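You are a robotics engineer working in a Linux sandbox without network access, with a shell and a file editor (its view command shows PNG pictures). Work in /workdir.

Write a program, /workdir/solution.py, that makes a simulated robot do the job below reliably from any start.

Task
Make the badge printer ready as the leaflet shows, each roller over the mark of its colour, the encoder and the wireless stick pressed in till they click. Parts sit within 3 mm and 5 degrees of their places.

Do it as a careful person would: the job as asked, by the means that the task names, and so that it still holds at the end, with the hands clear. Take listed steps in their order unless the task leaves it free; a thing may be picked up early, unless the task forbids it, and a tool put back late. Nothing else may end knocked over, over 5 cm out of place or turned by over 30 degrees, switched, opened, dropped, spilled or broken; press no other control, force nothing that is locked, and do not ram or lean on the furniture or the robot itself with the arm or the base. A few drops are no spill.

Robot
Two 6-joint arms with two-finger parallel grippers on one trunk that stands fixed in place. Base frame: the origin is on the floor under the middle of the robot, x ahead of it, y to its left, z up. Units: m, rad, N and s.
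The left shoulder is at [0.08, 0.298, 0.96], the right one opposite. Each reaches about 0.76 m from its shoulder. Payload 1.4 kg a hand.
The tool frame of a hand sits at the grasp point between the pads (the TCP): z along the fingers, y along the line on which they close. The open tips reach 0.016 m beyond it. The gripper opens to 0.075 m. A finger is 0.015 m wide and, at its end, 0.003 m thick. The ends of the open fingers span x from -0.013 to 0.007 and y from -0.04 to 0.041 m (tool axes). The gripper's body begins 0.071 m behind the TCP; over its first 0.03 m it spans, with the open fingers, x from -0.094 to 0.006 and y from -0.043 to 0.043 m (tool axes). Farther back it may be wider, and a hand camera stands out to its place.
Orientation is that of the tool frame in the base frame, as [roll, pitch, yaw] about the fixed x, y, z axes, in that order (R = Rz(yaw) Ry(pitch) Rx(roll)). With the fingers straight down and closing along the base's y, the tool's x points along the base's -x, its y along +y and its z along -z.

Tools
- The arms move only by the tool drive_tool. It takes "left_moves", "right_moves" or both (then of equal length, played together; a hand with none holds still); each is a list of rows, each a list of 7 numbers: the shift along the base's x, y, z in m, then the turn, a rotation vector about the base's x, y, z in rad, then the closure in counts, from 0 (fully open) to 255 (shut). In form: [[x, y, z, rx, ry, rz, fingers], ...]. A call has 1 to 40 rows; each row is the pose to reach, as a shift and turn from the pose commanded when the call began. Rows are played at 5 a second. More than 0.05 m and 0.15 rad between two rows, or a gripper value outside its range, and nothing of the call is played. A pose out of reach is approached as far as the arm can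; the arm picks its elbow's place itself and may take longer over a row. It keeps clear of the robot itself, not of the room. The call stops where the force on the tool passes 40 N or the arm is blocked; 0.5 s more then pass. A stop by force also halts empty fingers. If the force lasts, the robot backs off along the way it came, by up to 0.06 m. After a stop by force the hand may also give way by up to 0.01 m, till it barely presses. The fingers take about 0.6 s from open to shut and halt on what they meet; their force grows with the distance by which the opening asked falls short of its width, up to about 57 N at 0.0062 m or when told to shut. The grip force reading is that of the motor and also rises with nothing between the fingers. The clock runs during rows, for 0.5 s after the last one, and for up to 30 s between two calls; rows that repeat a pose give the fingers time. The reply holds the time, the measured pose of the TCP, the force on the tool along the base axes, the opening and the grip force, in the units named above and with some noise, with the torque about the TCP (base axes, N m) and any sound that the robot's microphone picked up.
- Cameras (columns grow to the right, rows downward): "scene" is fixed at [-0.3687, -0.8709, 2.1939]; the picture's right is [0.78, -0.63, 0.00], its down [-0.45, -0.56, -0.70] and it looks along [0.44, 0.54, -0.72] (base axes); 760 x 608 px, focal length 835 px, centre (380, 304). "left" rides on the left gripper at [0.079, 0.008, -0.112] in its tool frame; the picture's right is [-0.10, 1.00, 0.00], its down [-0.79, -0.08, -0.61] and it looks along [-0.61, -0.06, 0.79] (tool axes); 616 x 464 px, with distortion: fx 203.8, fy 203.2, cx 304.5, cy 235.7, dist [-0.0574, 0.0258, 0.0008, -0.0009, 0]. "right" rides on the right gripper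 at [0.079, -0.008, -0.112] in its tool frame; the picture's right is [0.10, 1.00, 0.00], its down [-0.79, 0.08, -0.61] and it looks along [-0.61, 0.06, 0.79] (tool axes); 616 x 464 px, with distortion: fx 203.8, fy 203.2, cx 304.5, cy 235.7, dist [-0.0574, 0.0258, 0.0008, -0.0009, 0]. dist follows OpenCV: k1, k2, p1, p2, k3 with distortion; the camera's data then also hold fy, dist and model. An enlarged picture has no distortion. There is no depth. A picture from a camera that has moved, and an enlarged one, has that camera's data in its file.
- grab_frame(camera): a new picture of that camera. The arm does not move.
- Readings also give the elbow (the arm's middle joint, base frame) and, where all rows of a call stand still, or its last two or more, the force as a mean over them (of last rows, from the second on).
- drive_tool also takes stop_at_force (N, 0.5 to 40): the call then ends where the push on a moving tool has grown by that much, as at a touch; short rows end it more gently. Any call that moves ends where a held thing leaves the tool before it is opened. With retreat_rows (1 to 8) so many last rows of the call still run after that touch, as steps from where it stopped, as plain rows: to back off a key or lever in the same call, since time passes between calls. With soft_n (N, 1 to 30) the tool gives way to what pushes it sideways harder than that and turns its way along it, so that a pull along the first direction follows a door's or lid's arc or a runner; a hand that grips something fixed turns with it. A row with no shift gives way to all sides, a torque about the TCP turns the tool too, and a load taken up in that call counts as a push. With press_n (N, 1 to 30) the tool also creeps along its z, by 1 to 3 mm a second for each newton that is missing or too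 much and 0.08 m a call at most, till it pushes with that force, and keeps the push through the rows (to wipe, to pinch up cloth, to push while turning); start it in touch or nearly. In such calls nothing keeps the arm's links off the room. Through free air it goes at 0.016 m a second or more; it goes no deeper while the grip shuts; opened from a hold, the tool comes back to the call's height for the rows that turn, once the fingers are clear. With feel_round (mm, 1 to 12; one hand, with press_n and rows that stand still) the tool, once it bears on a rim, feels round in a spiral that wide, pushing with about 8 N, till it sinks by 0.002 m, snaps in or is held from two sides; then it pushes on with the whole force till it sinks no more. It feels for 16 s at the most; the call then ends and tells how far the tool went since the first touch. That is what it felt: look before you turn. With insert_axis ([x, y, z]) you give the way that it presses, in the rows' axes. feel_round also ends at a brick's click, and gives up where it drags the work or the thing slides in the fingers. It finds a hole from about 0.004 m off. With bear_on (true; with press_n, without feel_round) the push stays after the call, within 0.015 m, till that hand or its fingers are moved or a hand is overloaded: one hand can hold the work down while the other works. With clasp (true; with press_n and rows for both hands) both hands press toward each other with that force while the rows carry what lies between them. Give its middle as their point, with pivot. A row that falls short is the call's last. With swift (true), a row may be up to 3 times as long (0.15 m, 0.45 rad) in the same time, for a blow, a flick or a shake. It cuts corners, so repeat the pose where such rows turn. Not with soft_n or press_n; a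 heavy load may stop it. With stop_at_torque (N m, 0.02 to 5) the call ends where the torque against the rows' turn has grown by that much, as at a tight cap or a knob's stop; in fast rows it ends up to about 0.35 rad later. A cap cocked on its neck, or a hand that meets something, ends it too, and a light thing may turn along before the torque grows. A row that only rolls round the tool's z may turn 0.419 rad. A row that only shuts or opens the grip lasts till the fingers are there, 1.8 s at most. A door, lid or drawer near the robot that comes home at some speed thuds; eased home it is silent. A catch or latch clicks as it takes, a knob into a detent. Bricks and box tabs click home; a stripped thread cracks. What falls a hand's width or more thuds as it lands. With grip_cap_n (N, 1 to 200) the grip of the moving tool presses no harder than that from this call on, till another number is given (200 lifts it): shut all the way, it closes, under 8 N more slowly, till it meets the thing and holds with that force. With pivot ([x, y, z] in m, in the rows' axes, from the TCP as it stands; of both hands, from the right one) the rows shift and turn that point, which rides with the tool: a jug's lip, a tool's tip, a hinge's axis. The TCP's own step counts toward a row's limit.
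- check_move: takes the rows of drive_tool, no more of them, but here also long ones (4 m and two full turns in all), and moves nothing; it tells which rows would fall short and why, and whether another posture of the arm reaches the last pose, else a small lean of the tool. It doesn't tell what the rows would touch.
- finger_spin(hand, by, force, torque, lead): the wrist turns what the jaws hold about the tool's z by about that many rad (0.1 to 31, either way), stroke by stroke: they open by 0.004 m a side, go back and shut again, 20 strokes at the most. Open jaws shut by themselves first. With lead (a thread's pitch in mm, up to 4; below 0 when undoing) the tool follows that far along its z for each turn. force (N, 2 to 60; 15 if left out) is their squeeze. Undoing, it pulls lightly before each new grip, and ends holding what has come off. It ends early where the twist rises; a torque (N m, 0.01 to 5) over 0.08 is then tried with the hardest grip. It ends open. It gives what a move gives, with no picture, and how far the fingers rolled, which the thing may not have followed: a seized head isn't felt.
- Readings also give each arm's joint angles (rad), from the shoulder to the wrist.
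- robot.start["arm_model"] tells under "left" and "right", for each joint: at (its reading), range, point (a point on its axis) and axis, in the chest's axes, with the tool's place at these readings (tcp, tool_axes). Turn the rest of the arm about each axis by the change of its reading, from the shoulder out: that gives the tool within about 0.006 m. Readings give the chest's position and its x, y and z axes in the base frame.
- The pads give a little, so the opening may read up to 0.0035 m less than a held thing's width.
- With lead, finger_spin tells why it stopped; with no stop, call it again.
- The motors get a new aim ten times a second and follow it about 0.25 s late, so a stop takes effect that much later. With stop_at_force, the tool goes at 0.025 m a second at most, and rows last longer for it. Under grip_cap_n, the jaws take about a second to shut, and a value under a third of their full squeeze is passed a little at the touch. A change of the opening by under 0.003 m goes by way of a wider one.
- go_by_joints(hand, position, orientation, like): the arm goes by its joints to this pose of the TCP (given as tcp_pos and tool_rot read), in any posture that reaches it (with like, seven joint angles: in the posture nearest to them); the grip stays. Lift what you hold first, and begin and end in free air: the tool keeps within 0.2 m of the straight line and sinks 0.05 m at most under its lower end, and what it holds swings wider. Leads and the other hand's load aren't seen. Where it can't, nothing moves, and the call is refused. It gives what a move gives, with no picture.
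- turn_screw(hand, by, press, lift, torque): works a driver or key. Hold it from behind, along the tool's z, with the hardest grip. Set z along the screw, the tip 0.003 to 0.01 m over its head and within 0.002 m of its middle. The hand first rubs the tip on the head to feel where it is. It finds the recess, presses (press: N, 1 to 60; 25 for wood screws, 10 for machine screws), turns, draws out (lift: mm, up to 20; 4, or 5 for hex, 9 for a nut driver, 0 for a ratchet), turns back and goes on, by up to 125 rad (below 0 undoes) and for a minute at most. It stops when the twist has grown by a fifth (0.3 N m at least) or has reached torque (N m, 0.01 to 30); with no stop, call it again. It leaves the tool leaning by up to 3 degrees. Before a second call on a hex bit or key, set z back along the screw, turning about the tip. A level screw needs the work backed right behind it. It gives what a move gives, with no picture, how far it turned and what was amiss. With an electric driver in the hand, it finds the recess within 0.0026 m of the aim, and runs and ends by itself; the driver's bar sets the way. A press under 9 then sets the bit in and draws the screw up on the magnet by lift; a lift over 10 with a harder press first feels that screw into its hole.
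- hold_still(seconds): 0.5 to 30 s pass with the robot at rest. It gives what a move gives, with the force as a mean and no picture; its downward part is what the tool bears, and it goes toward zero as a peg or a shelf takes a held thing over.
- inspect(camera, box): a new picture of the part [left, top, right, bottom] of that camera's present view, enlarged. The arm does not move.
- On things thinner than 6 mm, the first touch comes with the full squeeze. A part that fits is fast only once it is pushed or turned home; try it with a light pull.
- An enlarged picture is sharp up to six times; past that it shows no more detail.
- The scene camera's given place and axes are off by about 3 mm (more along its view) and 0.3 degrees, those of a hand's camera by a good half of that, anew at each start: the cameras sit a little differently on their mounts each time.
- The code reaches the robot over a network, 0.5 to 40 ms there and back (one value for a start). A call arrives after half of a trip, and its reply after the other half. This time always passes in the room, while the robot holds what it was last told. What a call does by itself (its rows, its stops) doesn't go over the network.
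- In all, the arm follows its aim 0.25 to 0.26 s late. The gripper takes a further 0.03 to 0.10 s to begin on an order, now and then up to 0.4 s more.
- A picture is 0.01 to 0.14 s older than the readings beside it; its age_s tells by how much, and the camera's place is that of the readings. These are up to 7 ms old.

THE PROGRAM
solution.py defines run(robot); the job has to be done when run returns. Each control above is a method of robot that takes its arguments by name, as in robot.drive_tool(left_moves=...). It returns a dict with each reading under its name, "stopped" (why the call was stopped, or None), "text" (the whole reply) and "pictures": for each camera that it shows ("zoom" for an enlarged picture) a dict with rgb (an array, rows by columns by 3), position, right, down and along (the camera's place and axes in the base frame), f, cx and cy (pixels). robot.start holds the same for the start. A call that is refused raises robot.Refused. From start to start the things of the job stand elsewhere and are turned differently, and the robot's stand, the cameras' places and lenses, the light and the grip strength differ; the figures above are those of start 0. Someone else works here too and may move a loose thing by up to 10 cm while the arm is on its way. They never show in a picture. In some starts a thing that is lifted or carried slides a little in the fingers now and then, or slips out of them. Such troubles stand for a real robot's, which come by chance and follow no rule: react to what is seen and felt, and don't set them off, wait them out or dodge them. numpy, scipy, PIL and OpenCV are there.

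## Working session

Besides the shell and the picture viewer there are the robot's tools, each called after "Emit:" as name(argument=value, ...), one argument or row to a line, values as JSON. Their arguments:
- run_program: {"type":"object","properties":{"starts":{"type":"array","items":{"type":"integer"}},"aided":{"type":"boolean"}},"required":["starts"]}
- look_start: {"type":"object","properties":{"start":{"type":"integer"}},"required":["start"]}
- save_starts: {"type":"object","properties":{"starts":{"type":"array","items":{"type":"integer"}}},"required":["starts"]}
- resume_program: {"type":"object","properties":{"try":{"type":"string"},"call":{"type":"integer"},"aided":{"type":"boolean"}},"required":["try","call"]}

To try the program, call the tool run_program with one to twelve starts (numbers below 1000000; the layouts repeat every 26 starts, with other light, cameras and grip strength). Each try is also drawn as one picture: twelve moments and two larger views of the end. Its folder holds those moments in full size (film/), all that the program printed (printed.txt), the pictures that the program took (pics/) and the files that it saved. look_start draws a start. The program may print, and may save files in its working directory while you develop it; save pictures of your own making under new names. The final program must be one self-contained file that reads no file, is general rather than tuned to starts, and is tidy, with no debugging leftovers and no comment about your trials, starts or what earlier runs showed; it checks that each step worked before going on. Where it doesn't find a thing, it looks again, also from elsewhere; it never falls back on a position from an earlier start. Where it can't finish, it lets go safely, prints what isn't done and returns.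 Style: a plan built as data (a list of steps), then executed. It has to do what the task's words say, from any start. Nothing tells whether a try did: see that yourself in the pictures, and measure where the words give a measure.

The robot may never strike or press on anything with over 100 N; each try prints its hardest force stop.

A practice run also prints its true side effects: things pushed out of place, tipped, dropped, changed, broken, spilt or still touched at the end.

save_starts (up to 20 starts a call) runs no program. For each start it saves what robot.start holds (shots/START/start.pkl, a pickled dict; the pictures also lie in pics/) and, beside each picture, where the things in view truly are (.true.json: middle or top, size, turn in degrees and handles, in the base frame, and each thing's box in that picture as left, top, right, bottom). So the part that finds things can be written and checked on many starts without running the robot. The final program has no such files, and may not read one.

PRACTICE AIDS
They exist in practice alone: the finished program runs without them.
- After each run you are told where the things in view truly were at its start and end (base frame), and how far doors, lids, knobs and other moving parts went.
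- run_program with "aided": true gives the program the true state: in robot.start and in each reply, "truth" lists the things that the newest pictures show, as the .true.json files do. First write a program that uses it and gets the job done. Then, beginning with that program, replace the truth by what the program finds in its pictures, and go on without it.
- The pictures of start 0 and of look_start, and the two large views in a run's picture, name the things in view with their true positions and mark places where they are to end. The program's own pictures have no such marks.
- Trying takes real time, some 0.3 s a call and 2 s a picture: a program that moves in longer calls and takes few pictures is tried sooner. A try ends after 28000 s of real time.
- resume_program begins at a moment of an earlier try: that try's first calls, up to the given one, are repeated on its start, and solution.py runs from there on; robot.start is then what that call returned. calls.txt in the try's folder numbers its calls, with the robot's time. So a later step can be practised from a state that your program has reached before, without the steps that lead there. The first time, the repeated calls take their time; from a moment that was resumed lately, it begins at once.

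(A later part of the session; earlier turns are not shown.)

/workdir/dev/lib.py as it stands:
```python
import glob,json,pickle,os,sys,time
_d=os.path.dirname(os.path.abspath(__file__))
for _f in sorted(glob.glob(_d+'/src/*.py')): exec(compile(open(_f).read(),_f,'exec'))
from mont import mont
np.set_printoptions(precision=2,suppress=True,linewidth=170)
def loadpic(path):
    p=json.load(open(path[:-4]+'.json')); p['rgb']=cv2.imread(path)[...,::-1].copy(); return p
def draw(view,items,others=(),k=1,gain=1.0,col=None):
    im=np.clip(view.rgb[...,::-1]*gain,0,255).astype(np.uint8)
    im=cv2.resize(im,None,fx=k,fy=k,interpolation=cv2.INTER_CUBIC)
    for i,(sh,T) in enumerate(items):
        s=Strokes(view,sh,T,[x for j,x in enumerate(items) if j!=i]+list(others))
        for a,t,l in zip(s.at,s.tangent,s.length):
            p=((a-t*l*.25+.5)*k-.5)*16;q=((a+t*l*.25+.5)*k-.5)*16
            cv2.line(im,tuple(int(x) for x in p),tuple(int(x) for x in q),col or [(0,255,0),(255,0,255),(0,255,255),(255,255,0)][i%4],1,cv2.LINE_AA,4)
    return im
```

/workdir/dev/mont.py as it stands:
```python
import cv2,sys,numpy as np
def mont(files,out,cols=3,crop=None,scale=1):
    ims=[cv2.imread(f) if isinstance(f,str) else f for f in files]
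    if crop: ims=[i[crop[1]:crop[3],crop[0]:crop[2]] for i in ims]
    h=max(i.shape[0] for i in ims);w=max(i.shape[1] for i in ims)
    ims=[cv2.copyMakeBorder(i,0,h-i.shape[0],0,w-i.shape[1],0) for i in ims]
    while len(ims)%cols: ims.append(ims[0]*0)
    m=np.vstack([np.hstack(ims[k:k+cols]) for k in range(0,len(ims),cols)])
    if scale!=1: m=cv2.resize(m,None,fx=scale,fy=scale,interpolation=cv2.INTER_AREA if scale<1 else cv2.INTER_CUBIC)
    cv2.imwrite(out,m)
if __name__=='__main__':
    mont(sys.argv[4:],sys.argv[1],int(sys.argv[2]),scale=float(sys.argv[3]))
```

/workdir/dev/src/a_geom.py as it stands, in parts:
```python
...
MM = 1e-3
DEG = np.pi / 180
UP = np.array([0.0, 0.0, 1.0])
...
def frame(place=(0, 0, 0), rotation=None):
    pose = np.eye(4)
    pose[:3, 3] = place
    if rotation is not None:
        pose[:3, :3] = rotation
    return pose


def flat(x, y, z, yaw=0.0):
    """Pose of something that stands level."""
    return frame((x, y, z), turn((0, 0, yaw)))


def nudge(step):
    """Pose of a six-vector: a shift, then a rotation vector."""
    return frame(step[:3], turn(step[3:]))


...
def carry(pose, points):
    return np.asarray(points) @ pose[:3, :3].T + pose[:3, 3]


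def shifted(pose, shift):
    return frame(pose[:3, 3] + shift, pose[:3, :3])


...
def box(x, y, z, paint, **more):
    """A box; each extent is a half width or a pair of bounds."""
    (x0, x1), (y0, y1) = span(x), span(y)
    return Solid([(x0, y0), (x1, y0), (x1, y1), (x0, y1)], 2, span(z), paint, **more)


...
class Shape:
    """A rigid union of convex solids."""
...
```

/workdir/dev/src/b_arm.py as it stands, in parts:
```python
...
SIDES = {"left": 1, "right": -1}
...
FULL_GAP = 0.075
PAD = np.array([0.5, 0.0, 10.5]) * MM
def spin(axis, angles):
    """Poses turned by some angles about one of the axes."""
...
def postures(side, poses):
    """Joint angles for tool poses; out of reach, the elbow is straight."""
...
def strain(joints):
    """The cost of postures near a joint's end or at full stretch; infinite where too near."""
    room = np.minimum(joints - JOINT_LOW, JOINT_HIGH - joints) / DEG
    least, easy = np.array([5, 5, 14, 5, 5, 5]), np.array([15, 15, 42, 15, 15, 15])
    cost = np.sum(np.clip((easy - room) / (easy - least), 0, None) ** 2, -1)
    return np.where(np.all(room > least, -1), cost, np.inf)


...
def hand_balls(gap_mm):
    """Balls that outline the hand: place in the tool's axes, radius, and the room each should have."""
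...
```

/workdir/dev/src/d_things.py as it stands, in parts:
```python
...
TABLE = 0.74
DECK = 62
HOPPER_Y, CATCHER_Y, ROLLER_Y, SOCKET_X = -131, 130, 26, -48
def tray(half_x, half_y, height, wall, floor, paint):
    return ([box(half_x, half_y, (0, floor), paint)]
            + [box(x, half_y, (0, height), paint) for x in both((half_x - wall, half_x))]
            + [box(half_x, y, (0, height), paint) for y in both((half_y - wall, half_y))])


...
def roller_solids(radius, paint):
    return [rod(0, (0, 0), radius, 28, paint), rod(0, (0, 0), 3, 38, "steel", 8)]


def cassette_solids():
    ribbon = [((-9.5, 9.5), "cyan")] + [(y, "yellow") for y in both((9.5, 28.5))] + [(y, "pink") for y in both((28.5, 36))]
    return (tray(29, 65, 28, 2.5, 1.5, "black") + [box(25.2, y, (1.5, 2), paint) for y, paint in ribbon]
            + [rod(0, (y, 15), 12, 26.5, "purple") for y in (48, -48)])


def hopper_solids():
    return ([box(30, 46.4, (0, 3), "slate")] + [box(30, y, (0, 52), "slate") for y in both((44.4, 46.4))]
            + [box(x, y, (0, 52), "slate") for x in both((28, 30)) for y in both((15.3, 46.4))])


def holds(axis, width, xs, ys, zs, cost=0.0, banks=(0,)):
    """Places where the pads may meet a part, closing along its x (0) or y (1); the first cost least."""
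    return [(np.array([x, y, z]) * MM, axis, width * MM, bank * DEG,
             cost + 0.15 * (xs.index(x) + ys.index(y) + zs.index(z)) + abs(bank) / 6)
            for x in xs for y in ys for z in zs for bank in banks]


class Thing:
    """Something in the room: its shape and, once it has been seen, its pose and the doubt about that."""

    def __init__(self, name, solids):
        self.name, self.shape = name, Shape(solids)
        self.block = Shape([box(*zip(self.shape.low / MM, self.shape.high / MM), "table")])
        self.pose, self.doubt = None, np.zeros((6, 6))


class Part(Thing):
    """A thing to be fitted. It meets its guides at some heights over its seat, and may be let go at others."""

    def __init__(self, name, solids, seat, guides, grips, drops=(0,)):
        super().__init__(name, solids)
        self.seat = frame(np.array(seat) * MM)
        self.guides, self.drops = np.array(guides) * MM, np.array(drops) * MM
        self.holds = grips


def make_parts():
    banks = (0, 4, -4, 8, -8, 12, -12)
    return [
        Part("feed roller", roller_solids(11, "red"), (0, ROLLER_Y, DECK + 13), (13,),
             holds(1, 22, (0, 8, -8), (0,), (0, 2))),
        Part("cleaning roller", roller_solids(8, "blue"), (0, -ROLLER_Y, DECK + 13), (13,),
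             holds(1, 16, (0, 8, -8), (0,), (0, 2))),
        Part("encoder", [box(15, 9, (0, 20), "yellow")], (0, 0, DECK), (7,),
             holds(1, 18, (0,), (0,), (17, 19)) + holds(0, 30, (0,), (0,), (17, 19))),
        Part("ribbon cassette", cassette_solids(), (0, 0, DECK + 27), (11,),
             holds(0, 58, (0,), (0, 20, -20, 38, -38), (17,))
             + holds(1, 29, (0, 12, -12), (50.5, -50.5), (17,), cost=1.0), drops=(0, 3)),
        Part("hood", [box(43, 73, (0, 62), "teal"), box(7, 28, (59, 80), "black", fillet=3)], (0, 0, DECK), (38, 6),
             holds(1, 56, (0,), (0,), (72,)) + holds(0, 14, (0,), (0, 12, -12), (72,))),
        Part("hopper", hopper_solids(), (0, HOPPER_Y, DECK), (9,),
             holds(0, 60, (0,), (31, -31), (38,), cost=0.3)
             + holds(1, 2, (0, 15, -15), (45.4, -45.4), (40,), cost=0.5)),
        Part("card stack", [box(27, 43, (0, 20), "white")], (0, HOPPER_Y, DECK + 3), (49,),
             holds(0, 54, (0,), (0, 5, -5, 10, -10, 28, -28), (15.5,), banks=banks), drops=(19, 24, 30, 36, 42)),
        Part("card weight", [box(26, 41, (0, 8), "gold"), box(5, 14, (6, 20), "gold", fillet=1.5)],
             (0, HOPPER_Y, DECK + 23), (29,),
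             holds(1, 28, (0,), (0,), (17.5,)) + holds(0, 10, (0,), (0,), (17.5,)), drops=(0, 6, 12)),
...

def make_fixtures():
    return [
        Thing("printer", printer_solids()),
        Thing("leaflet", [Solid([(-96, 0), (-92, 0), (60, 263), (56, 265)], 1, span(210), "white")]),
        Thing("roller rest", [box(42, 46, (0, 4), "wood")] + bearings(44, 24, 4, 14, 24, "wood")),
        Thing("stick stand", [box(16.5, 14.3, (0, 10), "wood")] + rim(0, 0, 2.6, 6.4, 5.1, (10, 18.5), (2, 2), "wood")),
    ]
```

```bash
cd /workdir/dev; cat > src/f_plan.py <<'E'


# ---------------------------------------------------------------- choosing grasps

HALF_TURN = spin(2, np.pi)
LIFT = 0.035
DETOUR = 2.5
PICK_SPARES, PLACE_SPARES = (0.018, 0.012, 0.008), (0.009, 0.005, 0.003)


def room(points, radii, wanted, obstacles):
    """For each set of balls, the least share of its wanted room that a ball has (at most 1)."""
    share = np.minimum((points[..., 2] - TABLE - radii) / wanted, 1.0)
    radii, wanted = np.broadcast_to(radii, share.shape), np.broadcast_to(wanted, share.shape)
    low, high = points.reshape(-1, 3).min(0), points.reshape(-1, 3).max(0)
    for shape, pose in obstacles:
        middle = carry(pose, shape.middle)
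        if norm(middle - np.clip(middle, low, high)) < shape.radius + 0.08:
            local = carry(inv(pose), points)
            near = np.all(np.abs(local - shape.middle) < (shape.high - shape.low) / 2 + (radii + wanted)[..., None], -1)
            if near.any():
                share[near] = np.minimum(share[near], (shape.gap(local[near]) - radii[near]) / wanted[near])
    return share.min(-1)


def carry_each(poses, points):
    return points @ poses[..., :3, :3].swapaxes(-1, -2) + poses[..., None, :3, 3]


def crowding(tools, gap, obstacles):
    """The cost of the hand's nearness to obstacles, for some poses of the tool."""
    balls = hand_balls(round(gap / MM))
    share = room(carry_each(tools, balls[:, :3]), balls[:, 3], balls[:, 4], obstacles)
    return np.where(share > 0.25, 4 * (1 - share) ** 2, np.inf)


def awkwardness(arm, tools, lift):
    """The cost of the arm's postures at some poses of the tool, and of lifting it from there."""
    cost = np.maximum(strain(arm.joints_for(tools)), strain(arm.joints_for(frame(UP * lift) @ tools)))
    steep, camera_low = -tools[..., 2, 2], -tools[..., 2, 0]
    return np.where(steep > 0.25, cost + 1.5 * (1 - steep) + 2 * np.clip(camera_low - 0.5, 0, None), np.inf)


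class Grasps:
    """Ways to hold a part: the tool's pose in the part's axes, the width held and a cost."""

    def __init__(self, tools, widths, costs):
        self.tools, self.widths, self.costs = np.array(tools), np.array(widths), np.array(costs)

    @classmethod
    def of(cls, part):
        tilts = spin(1, np.arange(-75, 76, 5) * DEG) @ np.diag([-1.0, 1, -1, 1]) @ frame(-PAD)
        return cls(*zip(*[(tool, width, cost) for point, axis, width, bank, cost in part.holds for yaw in (0, np.pi)
                          for tool in frame(point) @ spin(2, yaw + (1 - axis) * np.pi / 2) @ spin(0, bank) @ tilts]))


class Station:
    """A pose at which an arm takes or leaves a part, and what each grasp costs there."""

    def __init__(self, arm, part, grasps, pose, obstacles, spares, lift=LIFT, cost=0.0):
        self.arm, self.grasps, self.pose, self.spares = arm, grasps, pose, spares
        self.obstacles = obstacles + [(part.shape, pose)] * (spares is PICK_SPARES)
        self.costs = cost + awkwardness(arm, pose @ grasps.tools, lift)
        self.gaps = np.zeros(len(self.costs))

    def examine(self, chosen):
        """Adds the cost of crowding to some grasps, and settles how wide their fingers open."""
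        chosen = chosen[self.gaps[chosen] == 0]
        for width in set(self.grasps.widths[chosen]):
            some = chosen[self.grasps.widths[chosen] == width]
            gaps = np.minimum(width + np.array(self.spares), FULL_GAP)
            tried = np.array([crowding(self.pose @ self.grasps.tools[some], gap, self.obstacles) + 0.15 * rank
                              for rank, gap in enumerate(gaps)])
            self.costs[some] += tried.min(0)
            self.gaps[some] = gaps[tried.argmin(0)]


class Move:
    """One carrying of a part between two stations, with the grasp that suits both best."""

    def __init__(self, source, target, bound=np.inf):
        self.source, self.target, self.arm = source, target, source.arm
        while True:
            costs = source.grasps.costs + source.costs + target.costs
            order = np.argsort(costs)[:20]
            self.index, self.cost = order[0], costs[order[0]]
            if self.cost >= bound:
                self.cost = np.inf
                break
            if source.gaps[self.index] and target.gaps[self.index]:
                break
            order = order[costs[order] < bound]
            source.examine(order)
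            target.examine(order[np.isfinite(source.costs[order])])
        self.grasp, self.width = source.grasps.tools[self.index], source.grasps.widths[self.index]
        self.pick_gap, self.place_gap = source.gaps[self.index], target.gaps[self.index]


def best_move(sources, targets, bound=np.inf):
    best = None
    for source in sources:
        for target in targets:
            if target.arm is source.arm:
                move = Move(source, target, bound)
                if move.cost < bound:
                    best, bound = move, move.cost
    return best


def seat_stations(arms, part, grasps, obstacles):
    """The part at its seat, either way round, or a little above to be let fall into it."""
    return [Station(arm, part, grasps, shifted(part.seat() @ flip, UP * drop), obstacles, PLACE_SPARES,
                    part.guides.max() + 0.012 - drop, 0.3 * rank)
            for rank, drop in enumerate(part.drops) for arm in arms for flip in (np.eye(4), HALF_TURN)]


def free_spots(part, things):
    """Poses on the table, among the things known to stand on it, where a part can be set down."""
    ground = np.concatenate([carry(thing.first_pose, thing.block.corners)[:, :2] for thing in things])
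    hull = cv2.convexHull(ground.astype(np.float32))
    low, high = part.shape.low, part.shape.high
    places = [(x, y) for x in np.arange(ground[:, 0].min(), ground[:, 0].max(), 0.025)
              for y in np.arange(ground[:, 1].min(), ground[:, 1].max(), 0.025)
              if cv2.pointPolygonTest(hull, (x, y), True) > 0.6 * norm(high[:2])]
    poses = np.array([flat(x, y, TABLE - low[2], yaw) for x, y in places for yaw in np.arange(8) * np.pi / 8])
    outline = np.array([(x, y, low[2] + 0.002) for x in np.linspace(low[0], high[0], 5) for y in np.linspace(low[1], high[1], 9)])
    blocks = [(thing.block, shifted(thing.pose, UP)) for thing in things if thing is not part]
    return poses[room(carry_each(poses, outline) + UP, 0.0, 0.018, blocks) >= 1]


def plan_move(part, arms, things):
    """The best move toward the seat: straight there, or to a spot on the table for a new grasp."""
    grasps = Grasps.of(part)
    obstacles = [(thing.shape, thing.pose) for thing in things if thing is not part]
    sources = [Station(arm, part, grasps, part.pose, obstacles, PICK_SPARES) for arm in arms]
    seats = seat_stations(arms, part, grasps, obstacles)
    best = best_move(sources, seats)
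    bound = best.cost if best else np.inf
    if bound < DETOUR + 0.5:
        return best
    return detour(part, grasps, sources, seats, obstacles, free_spots(part, things), bound) or best


def detour(part, grasps, sources, seats, obstacles, spots, bound):
    """The best move to one of some spots from which the part can go on to its seat."""
    def hope(stations):
        least = np.full(len(spots), np.inf)
        for arm in {station.arm for station in stations}:
            own = [station for station in stations if station.arm is arm]
            for station in own:
                station.examine(np.flatnonzero(np.isfinite(station.costs)))
            costs = grasps.costs + np.min([station.costs for station in own], 0)
            for k in np.argsort(costs)[:60]:
                if np.isfinite(costs[k]):
                    least = np.minimum(least, costs[k] + awkwardness(arm, spots @ grasps.tools[k], LIFT))
        return least

    extra = DETOUR + 0.5 * norm(spots[:, :3, 3] - part.pose[:3, 3], axis=1)
    hopes, best = extra + hope(sources) + hope(seats), None
    for n in np.argsort(hopes)[:40]:
        if hopes[n] >= bound:
            break
        there = best_move(sources, [Station(source.arm, part, grasps, spots[n], obstacles, PLACE_SPARES)
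                                    for source in sources], bound - extra[n])
        onward = there and best_move([Station(arm, part, grasps, spots[n], obstacles, PICK_SPARES)
                                      for arm in {seat.arm for seat in seats}], seats, bound - extra[n] - there.cost)
        if onward:
            best, bound = there, extra[n] + there.cost + onward.cost
    return best
E
python - <<'E'
import re
p='/workdir/dev/src/d_things.py'; s=open(p).read()
a=s.index('class Thing:'); 
s=s[:a]+'''class Thing:
    """Something in the room: its shape and, once it has been seen, its pose."""

    def __init__(self, name, solids):
        self.name, self.shape = name, Shape(solids)
        self.block = Shape([box(*zip(self.shape.low / MM, self.shape.high / MM), "table")])
        self.pose = self.first_pose = None

    def correct(self, step):
        if self.pose is not None:
            self.pose = self.pose @ nudge(step)


class Part(Thing):
    """A thing to be fitted to another. It meets its guides at some heights over its seat, and may be let go at others."""

    def __init__(self, name, solids, base, place, guides, grips, drops=(0,), clicks=False):
        super().__init__(name, solids)
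        self.base, self.place = base, frame(np.array(place) * MM)
        self.guides, self.drops = np.array(guides) * MM, np.array(drops) * MM
        self.holds, self.clicks = grips, clicks

    def seat(self):
        return self.base.pose @ self.place


def make_parts(printer):
    """The parts in the order of the leaflet."""
    banks = (0, 4, -4, 8, -8, 12, -12)
    hopper = Part("hopper", hopper_solids(), printer, (0, HOPPER_Y, DECK), (9,),
                  holds(0, 60, (0,), (31, -31), (38,), cost=0.3)
                  + holds(1, 2, (0, 15, -15), (45.4, -45.4), (40,), cost=0.5))
    return [
        Part("feed roller", roller_solids(11, "red"), printer, (0, ROLLER_Y, DECK + 13), (13,),
             holds(1, 22, (0, 8, -8), (0,), (0, 2))),
        Part("cleaning roller", roller_solids(8, "blue"), printer, (0, -ROLLER_Y, DECK + 13), (13,),
             holds(1, 16, (0, 8, -8), (0,), (0, 2))),
        Part("encoder", [box(15, 9, (0, 20), "yellow")], printer, (0, 0, DECK), (7,),
             holds(1, 18, (0,), (0,), (17, 19)) + holds(0, 30, (0,), (0,), (17, 19)), drops=(0, 3), clicks=True),
        Part("ribbon cassette", cassette_solids(), printer, (0, 0, DECK + 27), (11,),
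             holds(0, 58, (0,), (0, 20, -20, 38, -38), (17,))
             + holds(1, 29, (0, 12, -12), (50.5, -50.5), (17,), cost=1.0), drops=(0, 3)),
        Part("hood", [box(43, 73, (0, 62), "teal"), box(7, 28, (59, 80), "black", fillet=3)], printer, (0, 0, DECK), (38, 6),
             holds(1, 56, (0,), (0,), (72,)) + holds(0, 14, (0,), (0, 12, -12), (72,))),
        hopper,
        Part("card stack", [box(27, 43, (0, 20), "white")], hopper, (0, 0, 3), (49,),
             holds(0, 54, (0,), (0, 5, -5, 10, -10, 28, -28), (15.5,), banks=banks), drops=(19, 24, 30, 36, 42)),
        Part("card weight", [box(26, 41, (0, 8), "gold"), box(5, 14, (6, 20), "gold", fillet=1.5)], hopper, (0, 0, 23), (29,),
             holds(1, 28, (0,), (0,), (17.5,)) + holds(0, 10, (0,), (0,), (17.5,)), drops=(0, 6, 12)),
        Part("hopper lid", [box(27.5, 43.9, (0, 6), "teal"), box(30, 46.4, (6, 8.5), "teal"),
                            box(5, 18, (6.5, 23), "black", fillet=2)], hopper, (0, 0, 46), (6,),
             holds(1, 36, (0,), (0,), (18,)) + holds(0, 10, (0,), (0,), (18,))),
        Part("catcher", tray(30, 48, 28, 2.6, 2.5, "beige"), printer, (0, CATCHER_Y, DECK), (7,),
             holds(0, 60, (0,), (0, 18, -18, 34, -34), (19,))
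             + holds(1, 2.6, (0, 15, -15), (46.7, -46.7), (19,), cost=0.5)
             + holds(0, 2.6, (28.7, -28.7), (0, 18, -18, 32, -32), (19,), cost=0.5)),
        Part("wireless stick", [box(4.5, 9, (9, 38), "orange", fillet=1), box(2.25, 6, (0, 9), "steel")],
             printer, (SOCKET_X, CATCHER_Y, DECK), (9,),
             holds(1, 18, (0,), (0,), (28, 33)) + holds(0, 9, (0,), (0,), (28, 33)), clicks=True),
    ]

'''+s[s.index('\ndef make_fixtures'):]
open(p,'w').write(s)
E
cat > sim.py <<'E'
from lib import *
LAY={int(k):v for k,v in json.load(open(os.path.dirname(os.path.abspath(__file__))+'/layouts.json')).items()}
LAY[4].update({'badge printer':dict(centre=[0.58,0.13,.79],yaw=-90),'stick stand':dict(LAY[4]['wireless stick'])})
LAY[8].update({'badge printer':dict(centre=[0.53,0.18,.79],yaw=-90)})
NAMES={'feed roller':'feed roller','cleaning roller':'cleaning roller','encoder':'card encoder','ribbon cassette':'ribbon cassette','hood':'printer hood','hopper':'card hopper','card stack':'blank card stack','card weight':'card weight','hopper lid':'hopper lid','catcher':'card catcher','wireless stick':'wireless stick','printer':'badge printer','roller rest':'roller rest','stick stand':'stick stand'}
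class FakeArm:
    def __init__(s,n): s.name=n; s.side=SIDES[n]
    def joints_for(s,p): return postures(s.side,p)
def world(s):
    L=LAY[s%26]; fix=make_fixtures(); parts=make_parts(fix[0])
    for t in fix+parts:
        if t.name=='leaflet': t.pose=t.first_pose=fix[0].pose@flat(0.2 if s!=11 else 0.24,0.02,0); continue
        e=L[NAMES[t.name]]; c=e['centre']
        t.pose=t.first_pose=flat(c[0],c[1],{'feed roller':.757,'cleaning roller':.757,'wireless stick':.75}.get(t.name,.74),(e['yaw']+90)*DEG)
    return parts,fix
def descr(m,pose):
    T=pose@m.grasp; q=postures(m.arm.side,T)
    return 't%d/b%d'%(np.arccos(-T[2,2])/DEG+.5,q[2]/DEG)
if __name__=='__main__':
  arms=[FakeArm(n) for n in SIDES]
  for s in [int(a) for a in sys.argv[1:]] or range(20):
    parts,fix=world(s); things=parts+fix; t0=time.time(); out=[]
    for p in parts:
        seat=p.seat(); o=p.name.split()[-1][:4]+':'
        for leg in range(3):
            m=plan_move(p,arms,things)
            if m is None: o+='FAIL'; break
            p.pose=m.target.pose; seated=norm(p.pose[:2,3]-seat[:2,3])<.002; drop=p.pose[2,3]-seat[2,3] if seated else 0
            o+='%s%.1f w%d %s>%s'%(m.arm.name[0].upper(),m.cost,m.width/MM+.5,descr(m,m.source.pose),descr(m,m.target.pose))+(' d%d'%(drop/MM+.5) if drop>1e-4 else '')+(' bank%d'%round(np.arcsin(m.grasp[2,1])/DEG) if abs(m.grasp[2,1])>.01 else '')
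            if seated: break
            o+=' + '
        if m is None or m.cost>2.5 or leg: out.append(o)
        p.pose=seat
    print(s,'%.0fs'%(time.time()-t0),' | '.join(out),flush=True)
E
export OMP_NUM_THREADS=1 OPENBLAS_NUM_THREADS=1; (python sim.py 0 1 2 3 4 5 6 7 8 9 > /tmp/a.txt 2>&1 &  python sim.py 10 11 12 13 14 15 16 17 18 19 > /tmp/b.txt 2>&1; wait); cat /tmp/a.txt /tmp/b.txt
```

```text
0 2s weig:R2.7 w28 t45/b129>t45/b31 | catc:R0.8 w60 t30/b34>t30/b83 + L0.0 w60 t0/b46>t0/b52
1 2s catc:R0.0 w60 t5/b40>t5/b86 + L0.0 w60 t0/b44>t0/b50
2 2s hood:L3.7 w14 t65/b73>t65/b35 | catc:R0.9 w3 t30/b45>t30/b89 + L0.6 w3 t10/b46>t10/b40
3 2s hopp:FAIL | catc:R0.2 w60 t20/b45>t20/b65 + L0.6 w3 t10/b42>t10/b40
4 5s hood:L0.3 w14 t25/b43>t25/b46 + L0.4 w56 t30/b47>t30/b48 | stac:R4.3 w54 t46/b128>t46/b30 d24 bank-8 | catc:R0.2 w60 t20/b39>t20/b99 + L0.5 w3 t0/b45>t0/b40
5 5s hood:L3.2 w56 t60/b31>t60/b94 | stac:R4.2 w54 t46/b108>t46/b30 d24 bank-8 | catc:R2.7 w60 t45/b26>t45/b80 + L0.5 w3 t0/b54>t0/b40
6 13s hood:L2.7 w56 t55/b34>t55/b110 | hopp:R3.4 w60 t60/b32>t60/b51 | stac:R0.0 w54 t5/b47>t5/b45 + L0.7 w54 t30/b46>t30/b43 d24 | weig:R3.0 w28 t50/b32>t50/b41 d6 | catc:R0.0 w60 t5/b50>t5/b77 + L0.0 w60 t0/b43>t0/b46
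7 5s roll:L3.2 w16 t55/b124>t55/b34 | cass:L3.8 w29 t40/b105>t40/b32 d3 | hood:L2.7 w56 t55/b75>t55/b41 | stac:FAIL | catc:R3.8 w3 t55/b40>t55/b27
8 10s stac:FAIL | catc:R0.3 w60 t25/b44>t25/b112 + L0.0 w60 t0/b45>t0/b50
9 1s hood:L3.7 w14 t65/b100>t65/b35 | catc:R2.8 w60 t50/b35>t50/b94 + L0.7 w3 t20/b47>t20/b44
10 5s stac:R4.7 w54 t35/b54>t35/b29 d19 bank4 | catc:R0.8 w3 t20/b37>t20/b109 + L0.5 w3 t0/b42>t0/b40
11 6s enco:FAIL | hopp:R2.7 w2 t45/b102>t45/b30 | stac:L4.3 w54 t40/b27>t40/b26 d42 bank4 | weig:L3.5 w28 t55/b26>t55/b86 d6
12 2s hood:L3.7 w14 t65/b53>t65/b35 | weig:FAIL | catc:R0.3 w60 t25/b47>t25/b118 + L0.6 w3 t10/b49>t10/b40
13 2s hood:L3.6 w56 t65/b28>t65/b116 | stac:L2.7 w54 t35/b35>t35/b45 d24 | catc:R0.2 w60 t20/b47>t20/b101 + L0.0 w60 t0/b45>t0/b50
14 2s catc:R0.9 w60 t30/b33>t30/b93 + L0.0 w60 t0/b48>t0/b51
15 2s roll:L2.8 w22 t35/b90>t35/b37 | cass:L4.3 w29 t45/b56>t45/b36 d3 | hood:FAIL | stac:FAIL | catc:FAIL
16 2s cass:L3.0 w29 t30/b31>t30/b33 d3 | hood:L2.9 w14 t50/b27>t50/b51 + L1.3 w56 t40/b92>t40/b47 | hopp:R2.9 w60 t45/b39>t45/b21 + R2.3 w2 t40/b78>t40/b29 | stac:FAIL | weig:R2.9 w28 t50/b105>t50/b38 d6 | lid:R2.6 w36 t50/b111>t50/b36 | catc:R0.0 w60 t10/b45>t10/b63 + L0.9 w3 t30/b51>t30/b46
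17 2s catc:R2.0 w3 t40/b34>t40/b83 + L0.0 w60 t0/b48>t0/b52
18 5s stac:R4.0 w54 t46/b88>t46/b30 d24 bank-8 | catc:R2.0 w3 t40/b31>t40/b91 + L0.5 w3 t0/b48>t0/b40
19 2s hood:L6.1 w56 t75/b41>t75/b141 | catc:FAIL
```

```bash
cd /workdir; python - <<'E'
import pickle,numpy as np
d=pickle.load(open('runs/010_start16/data.pkl','rb'))
for e in d['log'][:7]:
    for p in e['pics']: print(e['tag'],p['rgb'].shape,{k:(np.round(v,3).tolist() if k!='rgb' and not isinstance(v,(str,dict)) else '') for k,v in p.items() if k!='rgb'})
print(d['log'][1]['read'])
s=pickle.load(open('shots/3/start.pkl','rb'))
print({k:v for k,v in s.items() if k not in ('pictures','arm_model','truth','text')})
for c,p in s['pictures'].items(): print(c,{k:v for k,v in p.items() if k!='rgb'},p['rgb'].shape)
E
cat runs/007_start9/printed.txt | head -20; cat runs/008_start13/printed.txt | head -20
```

```text
scene (608, 760, 3) {'position': [0.273, 0.766, 1.568], 'right': [-0.919, -0.394, 0.0], 'down': [-0.281, 0.656, -0.701], 'along': [0.276, -0.644, -0.713], 'f': 981.6, 'cx': 374.0, 'cy': 271.1, 'age_s': 0.093}
survey (462, 616, 3) {'position': [0.244, 0.43, 1.13], 'right': [0.101, 0.994, 0.028], 'down': [0.54, -0.078, 0.838], 'along': [0.836, -0.07, -0.544], 'f': 416.0, 'cx': 535.6, 'cy': 457.2, 'age_s': 0.095}
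survey (462, 616, 3) {'position': [0.244, 0.43, 1.13], 'right': [0.101, 0.994, 0.028], 'down': [0.539, -0.078, 0.838], 'along': [0.836, -0.07, -0.544], 'f': 416.2, 'cx': 63.8, 'cy': 457.2, 'age_s': 0.125}
survey (462, 616, 3) {'position': [0.244, 0.43, 1.13], 'right': [0.101, 0.994, 0.028], 'down': [0.539, -0.078, 0.838], 'along': [0.836, -0.07, -0.544], 'f': 302.5, 'cx': 301.6, 'cy': 332.5, 'age_s': 0.112}
survey (462, 616, 3) {'position': [0.239, -0.151, 1.135], 'right': [-0.11, 0.993, -0.032], 'down': [0.519, 0.085, 0.85], 'along': [0.848, 0.077, -0.525], 'f': 416.0, 'cx': 535.6, 'cy': 457.2, 'age_s': 0.094}
survey (462, 616, 3) {'position': [0.239, -0.151, 1.135], 'right': [-0.11, 0.993, -0.032], 'down': [0.519, 0.085, 0.85], 'along': [0.848, 0.077, -0.525], 'f': 416.2, 'cx': 63.8, 'cy': 457.2, 'age_s': 0.124}
survey (462, 616, 3) {'position': [0.239, -0.151, 1.135], 'right': [-0.11, 0.993, -0.032], 'down': [0.519, 0.085, 0.85], 'along': [0.848, 0.077, -0.525], 'f': 302.5, 'cx': 301.6, 'cy': 332.5, 'age_s': 0.11}
survey (462, 616, 3) {'position': [0.33, 0.429, 1.097], 'right': [0.073, 0.994, 0.076], 'down': [0.23, -0.091, 0.969], 'along': [0.97, -0.053, -0.236], 'f': 416.0, 'cx': 535.6, 'cy': 457.2, 'age_s': 0.11}
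survey (462, 616, 3) {'position': [0.33, 0.429, 1.097], 'right': [0.073, 0.994, 0.076], 'down': [0.23, -0.091, 0.969], 'along': [0.97, -0.053, -0.236], 'f': 416.2, 'cx': 63.8, 'cy': 457.2, 'age_s': 0.107}
survey (462, 616, 3) {'position': [0.33, 0.429, 1.097], 'right': [0.073, 0.994, 0.076], 'down': [0.23, -0.091, 0.969], 'along': [0.97, -0.053, -0.236], 'f': 302.5, 'cx': 301.6, 'cy': 332.5, 'age_s': 0.093}
survey (462, 616, 3) {'position': [0.329, -0.148, 1.095], 'right': [-0.083, 0.995, -0.051], 'down': [0.244, 0.07, 0.967], 'along': [0.966, 0.068, -0.249], 'f': 416.0, 'cx': 535.6, 'cy': 457.2, 'age_s': 0.11}
survey (462, 616, 3) {'position': [0.329, -0.148, 1.095], 'right': [-0.083, 0.995, -0.051], 'down': [0.244, 0.07, 0.967], 'along': [0.966, 0.068, -0.249], 'f': 416.2, 'cx': 63.8, 'cy': 457.2, 'age_s': 0.107}
survey (462, 616, 3) {'position': [0.33, -0.148, 1.095], 'right': [-0.083, 0.995, -0.051], 'down': [0.244, 0.07, 0.967], 'along': [0.966, 0.068, -0.249], 'f': 302.5, 'cx': 301.6, 'cy': 332.5, 'age_s': 0.094}
grip (462, 616, 3) {'position': [0.325, -0.067, 1.114], 'right': [-0.976, 0.207, -0.068], 'down': [-0.055, 0.07, 0.996], 'along': [0.211, 0.976, -0.057], 'f': 662.4, 'cx': 288.4, 'cy': 661.1, 'age_s': 0.096}
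grip (462, 616, 3) {'position': [0.325, -0.068, 1.114], 'right': [-0.976, 0.208, -0.069], 'down': [-0.055, 0.07, 0.996], 'along': [0.212, 0.976, -0.057], 'f': 662.4, 'cx': 288.4, 'cy': 661.1, 'age_s': 0.107}
grip (462, 616, 3) {'position': [0.325, -0.068, 1.114], 'right': [-0.976, 0.208, -0.069], 'down': [-0.055, 0.07, 0.996], 'along': [0.212, 0.976, -0.057], 'f': 378.0, 'cx': 296.4, 'cy': 415.5, 'age_s': 0.094}
{'stopped': None, 'text': 'time: 2.5\nleft_tcp_pos: [0.356, 0.4211, 1.0503]\nleft_tool_rot: [-3.138, 0.339, 3.136]\nleft_wrist_force: [0.1, -0.5, -0.6]\nleft_mean force: [0.63, 0.49, -0.55]\nleft_ft_torque: [0.04, 0.04, 0.01]\nleft_finger_gap: 0.075\nleft_grip_force: 0.1\nleft_joint angles: [-0.407, 0.086, 0.0, 1.447, 1.299, 1.433, -0.393]\nleft_elbow: [0.0992, 0.3172, 1.223]\nright_tcp_pos: [0.281, -0.4367, 1.0069]\nright_tool_rot: [-3.131, -0.012, 3.13]\nright_wrist_force: [-0.4, -0.3, -0.9]\nright_mean force: [0.04, 0.01, 0.02]\nright_ft_torque: [-0.02, -0.04, 0.01]\nright_finger_gap: 0.075\nright_grip_force: 0.0\nright_joint angles: [-0.469, 0.11, 0.0, 1.604, 1.433, 1.585, -0.457]\nright_elbow: [0.1039, -0.322, 1.2219]\nchest position: [-0.0002, 0.0, 0.96]\nchest axes: [[1.0, 0.0, 0.0], [0.0, 1.0, 0.0], [0.0, 0.0, 1.0]]', 'time': 2.5, 'left_tcp_pos': [0.356, 0.4211, 1.0503], 'left_tool_rot': [-3.138, 0.339, 3.136], 'left_wrist_force': [0.1, -0.5, -0.6], 'left_mean force': [0.63, 0.49, -0.55], 'left_ft_torque': [0.04, 0.04, 0.01], 'left_finger_gap': 0.075, 'left_grip_force': 0.1, 'left_joint angles': [-0.407, 0.086, 0.0, 1.447, 1.299, 1.433, -0.393], 'left_elbow': [0.0992, 0.3172, 1.223], 'right_tcp_pos': [0.281, -0.4367, 1.0069], 'right_tool_rot': [-3.131, -0.012, 3.13], 'right_wrist_force': [-0.4, -0.3, -0.9], 'right_mean force': [0.04, 0.01, 0.02], 'right_ft_torque':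 [-0.02, -0.04, 0.01], 'right_finger_gap': 0.075, 'right_grip_force': 0.0, 'right_joint angles': [-0.469, 0.11, 0.0, 1.604, 1.433, 1.585, -0.457], 'right_elbow': [0.1039, -0.322, 1.2219], 'chest position': [-0.0002, 0.0, 0.96], 'chest axes': [[1.0, 0.0, 0.0], [0.0, 1.0, 0.0], [0.0, 0.0, 1.0]]}
{'stopped': None, 'time': 0.0, 'left_tcp_pos': [0.2727, 0.4487, 0.98], 'left_tool_rot': [-3.141, -0.019, -3.13], 'left_wrist_force': [-1.0, 0.7, -1.0], 'left_ft_torque': [0.01, 0.01, 0.02], 'left_finger_gap': 0.0751, 'left_grip_force': 0.1, 'left_joint angles': [-0.522, 0.108, 0.0, 1.716, 1.335, 1.58, -0.51], 'left_elbow': [0.1019, 0.3241, 1.2219], 'right_tcp_pos': [0.2813, -0.1777, 1.021], 'right_tool_rot': [3.131, -0.004, -3.131], 'right_wrist_force': [-0.2, -0.7, -0.4], 'right_ft_torque': [0.0, 0.0, 0.01], 'right_finger_gap': 0.0751, 'right_grip_force': 0.1, 'right_joint angles': [0.428, 0.087, 0.0, 1.573, 1.482, 1.559, 0.415], 'right_elbow': [0.0992, -0.282, 1.2231], 'chest position': [0.0001, 0.0001, 0.9599], 'chest axes': [[1.0, -0.0004, 0.0], [0.0004, 1.0, 0.0], [0.0, 0.0, 1.0]]}
scene {'position': array([-0.1772, -1.2526,  1.8122]), 'right': array([ 0.8804, -0.4742,  0.    ]), 'down': array([-0.2642, -0.4905, -0.8304]), 'along': array([ 0.3938,  0.7311, -0.5572]), 'f': 835.2, 'cx': 380.0, 'cy': 304.0, 'age_s': 0.054} (608, 760, 3)
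right {'position': array([ 0.203 , -0.1875,  1.1331]), 'right': array([-0.1097,  0.994 ,  0.0111]), 'down': array([0.7879, 0.0802, 0.6105]), 'along': array([ 0.6059,  0.0757, -0.7919]), 'f': 203.8, 'cx': 304.5, 'cy': 235.7, 'fy': 203.2, 'dist': array([-0.0574,  0.0258,  0.0008, -0.0009,  0.    ]), 'model': 'radial', 'age_s': 0.03} (464, 616, 3)
left {'position': array([0.1952, 0.4558, 1.0939]), 'right': array([ 0.0837,  0.9965, -0.0016]), 'down': array([ 0.799 , -0.0661,  0.5977]), 'along': array([ 0.5956, -0.0513, -0.8017]), 'f': 203.8, 'cx': 304.5, 'cy': 235.7, 'fy': 203.2, 'dist': array([-0.0574,  0.0258,  0.0008, -0.0009,  0.    ]), 'model': 'radial', 'age_s': 0.025} (464, 616, 3)
(array([0.49040392, 0.69474901, 1.02360532, 1.22992697, 0.88982875,
       0.37978207]), np.float64(0.06612062673863778))
0.075 0.0
(array([0.49040392, 0.69474901, 1.02360532, 1.22992697, 0.88982875,
       0.37978207]), np.float64(0.06612062673863778))
0.0 35.7
(array([ 0.46589032,  1.3247576 ,  0.        ,  2.29868559,  0.51566113,
       -0.75602386]), np.float64(-0.041370836215035234))
it found no way there; nothing moved
(array([ 0.46589032,  1.3247576 ,  0.        ,  2.29868559,  0.51566113,
       -0.75602386]), np.float64(-0.041370836215035234))
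it found no way there; nothing moved
(array([ 0.46589032,  1.3247576 ,  0.        ,  2.29868559,  0.51566113,
       -0.75602386]), np.float64(-0.041370836215035234))
it found no way there; nothing moved
0 0.075 0.1 8.6
64 0.0559 0.1 9.7
128 0.037 0.0 10.9
192 0.0191 0.0 12.0
230 0.008 0.0 13.1
(np.float64(0.34), np.float64(0.4800000000000001))
press time: 72.0
left_tcp_pos: [0.3419, 0.4871, 0.7566]
left_tool_rot: [3.114, 0.159, -3.131]
left_wrist_force: [1.1, -0.3, 5.6]
left_mean force: [-6.01, -4.68, 38.33]
left_ft_torque: [-0.01, 0.05, 0.03]
left_finger_gap: 0.0
left_grip_force: 0.1
left_joint angles: [-0.548, 0.574, 0.0, 2.035, 0.382, 1.513, -0.531]
left_elbow: [0.2, 0.3851, 1.1821]
right_tcp_pos: [0.3128, -0.1135, 0.9829]
right_tool_rot: [3.142, 0.002, -3.126]
right_wrist_force: [0.8, -0.1, -0.2]
right_mean force: [-0.02, -0.1, 0.66]
right_ft_torque: [0.0, 0.04, -0.01]
right_finger_gap: 0.0749
right_grip_force: 0.0
right_joint angles: [0.564, 0.304, 0.0, 1.463, 1.375, 1.571, 0.548]
right_elbow: [0.1432, -0.2468, 1.212]
```

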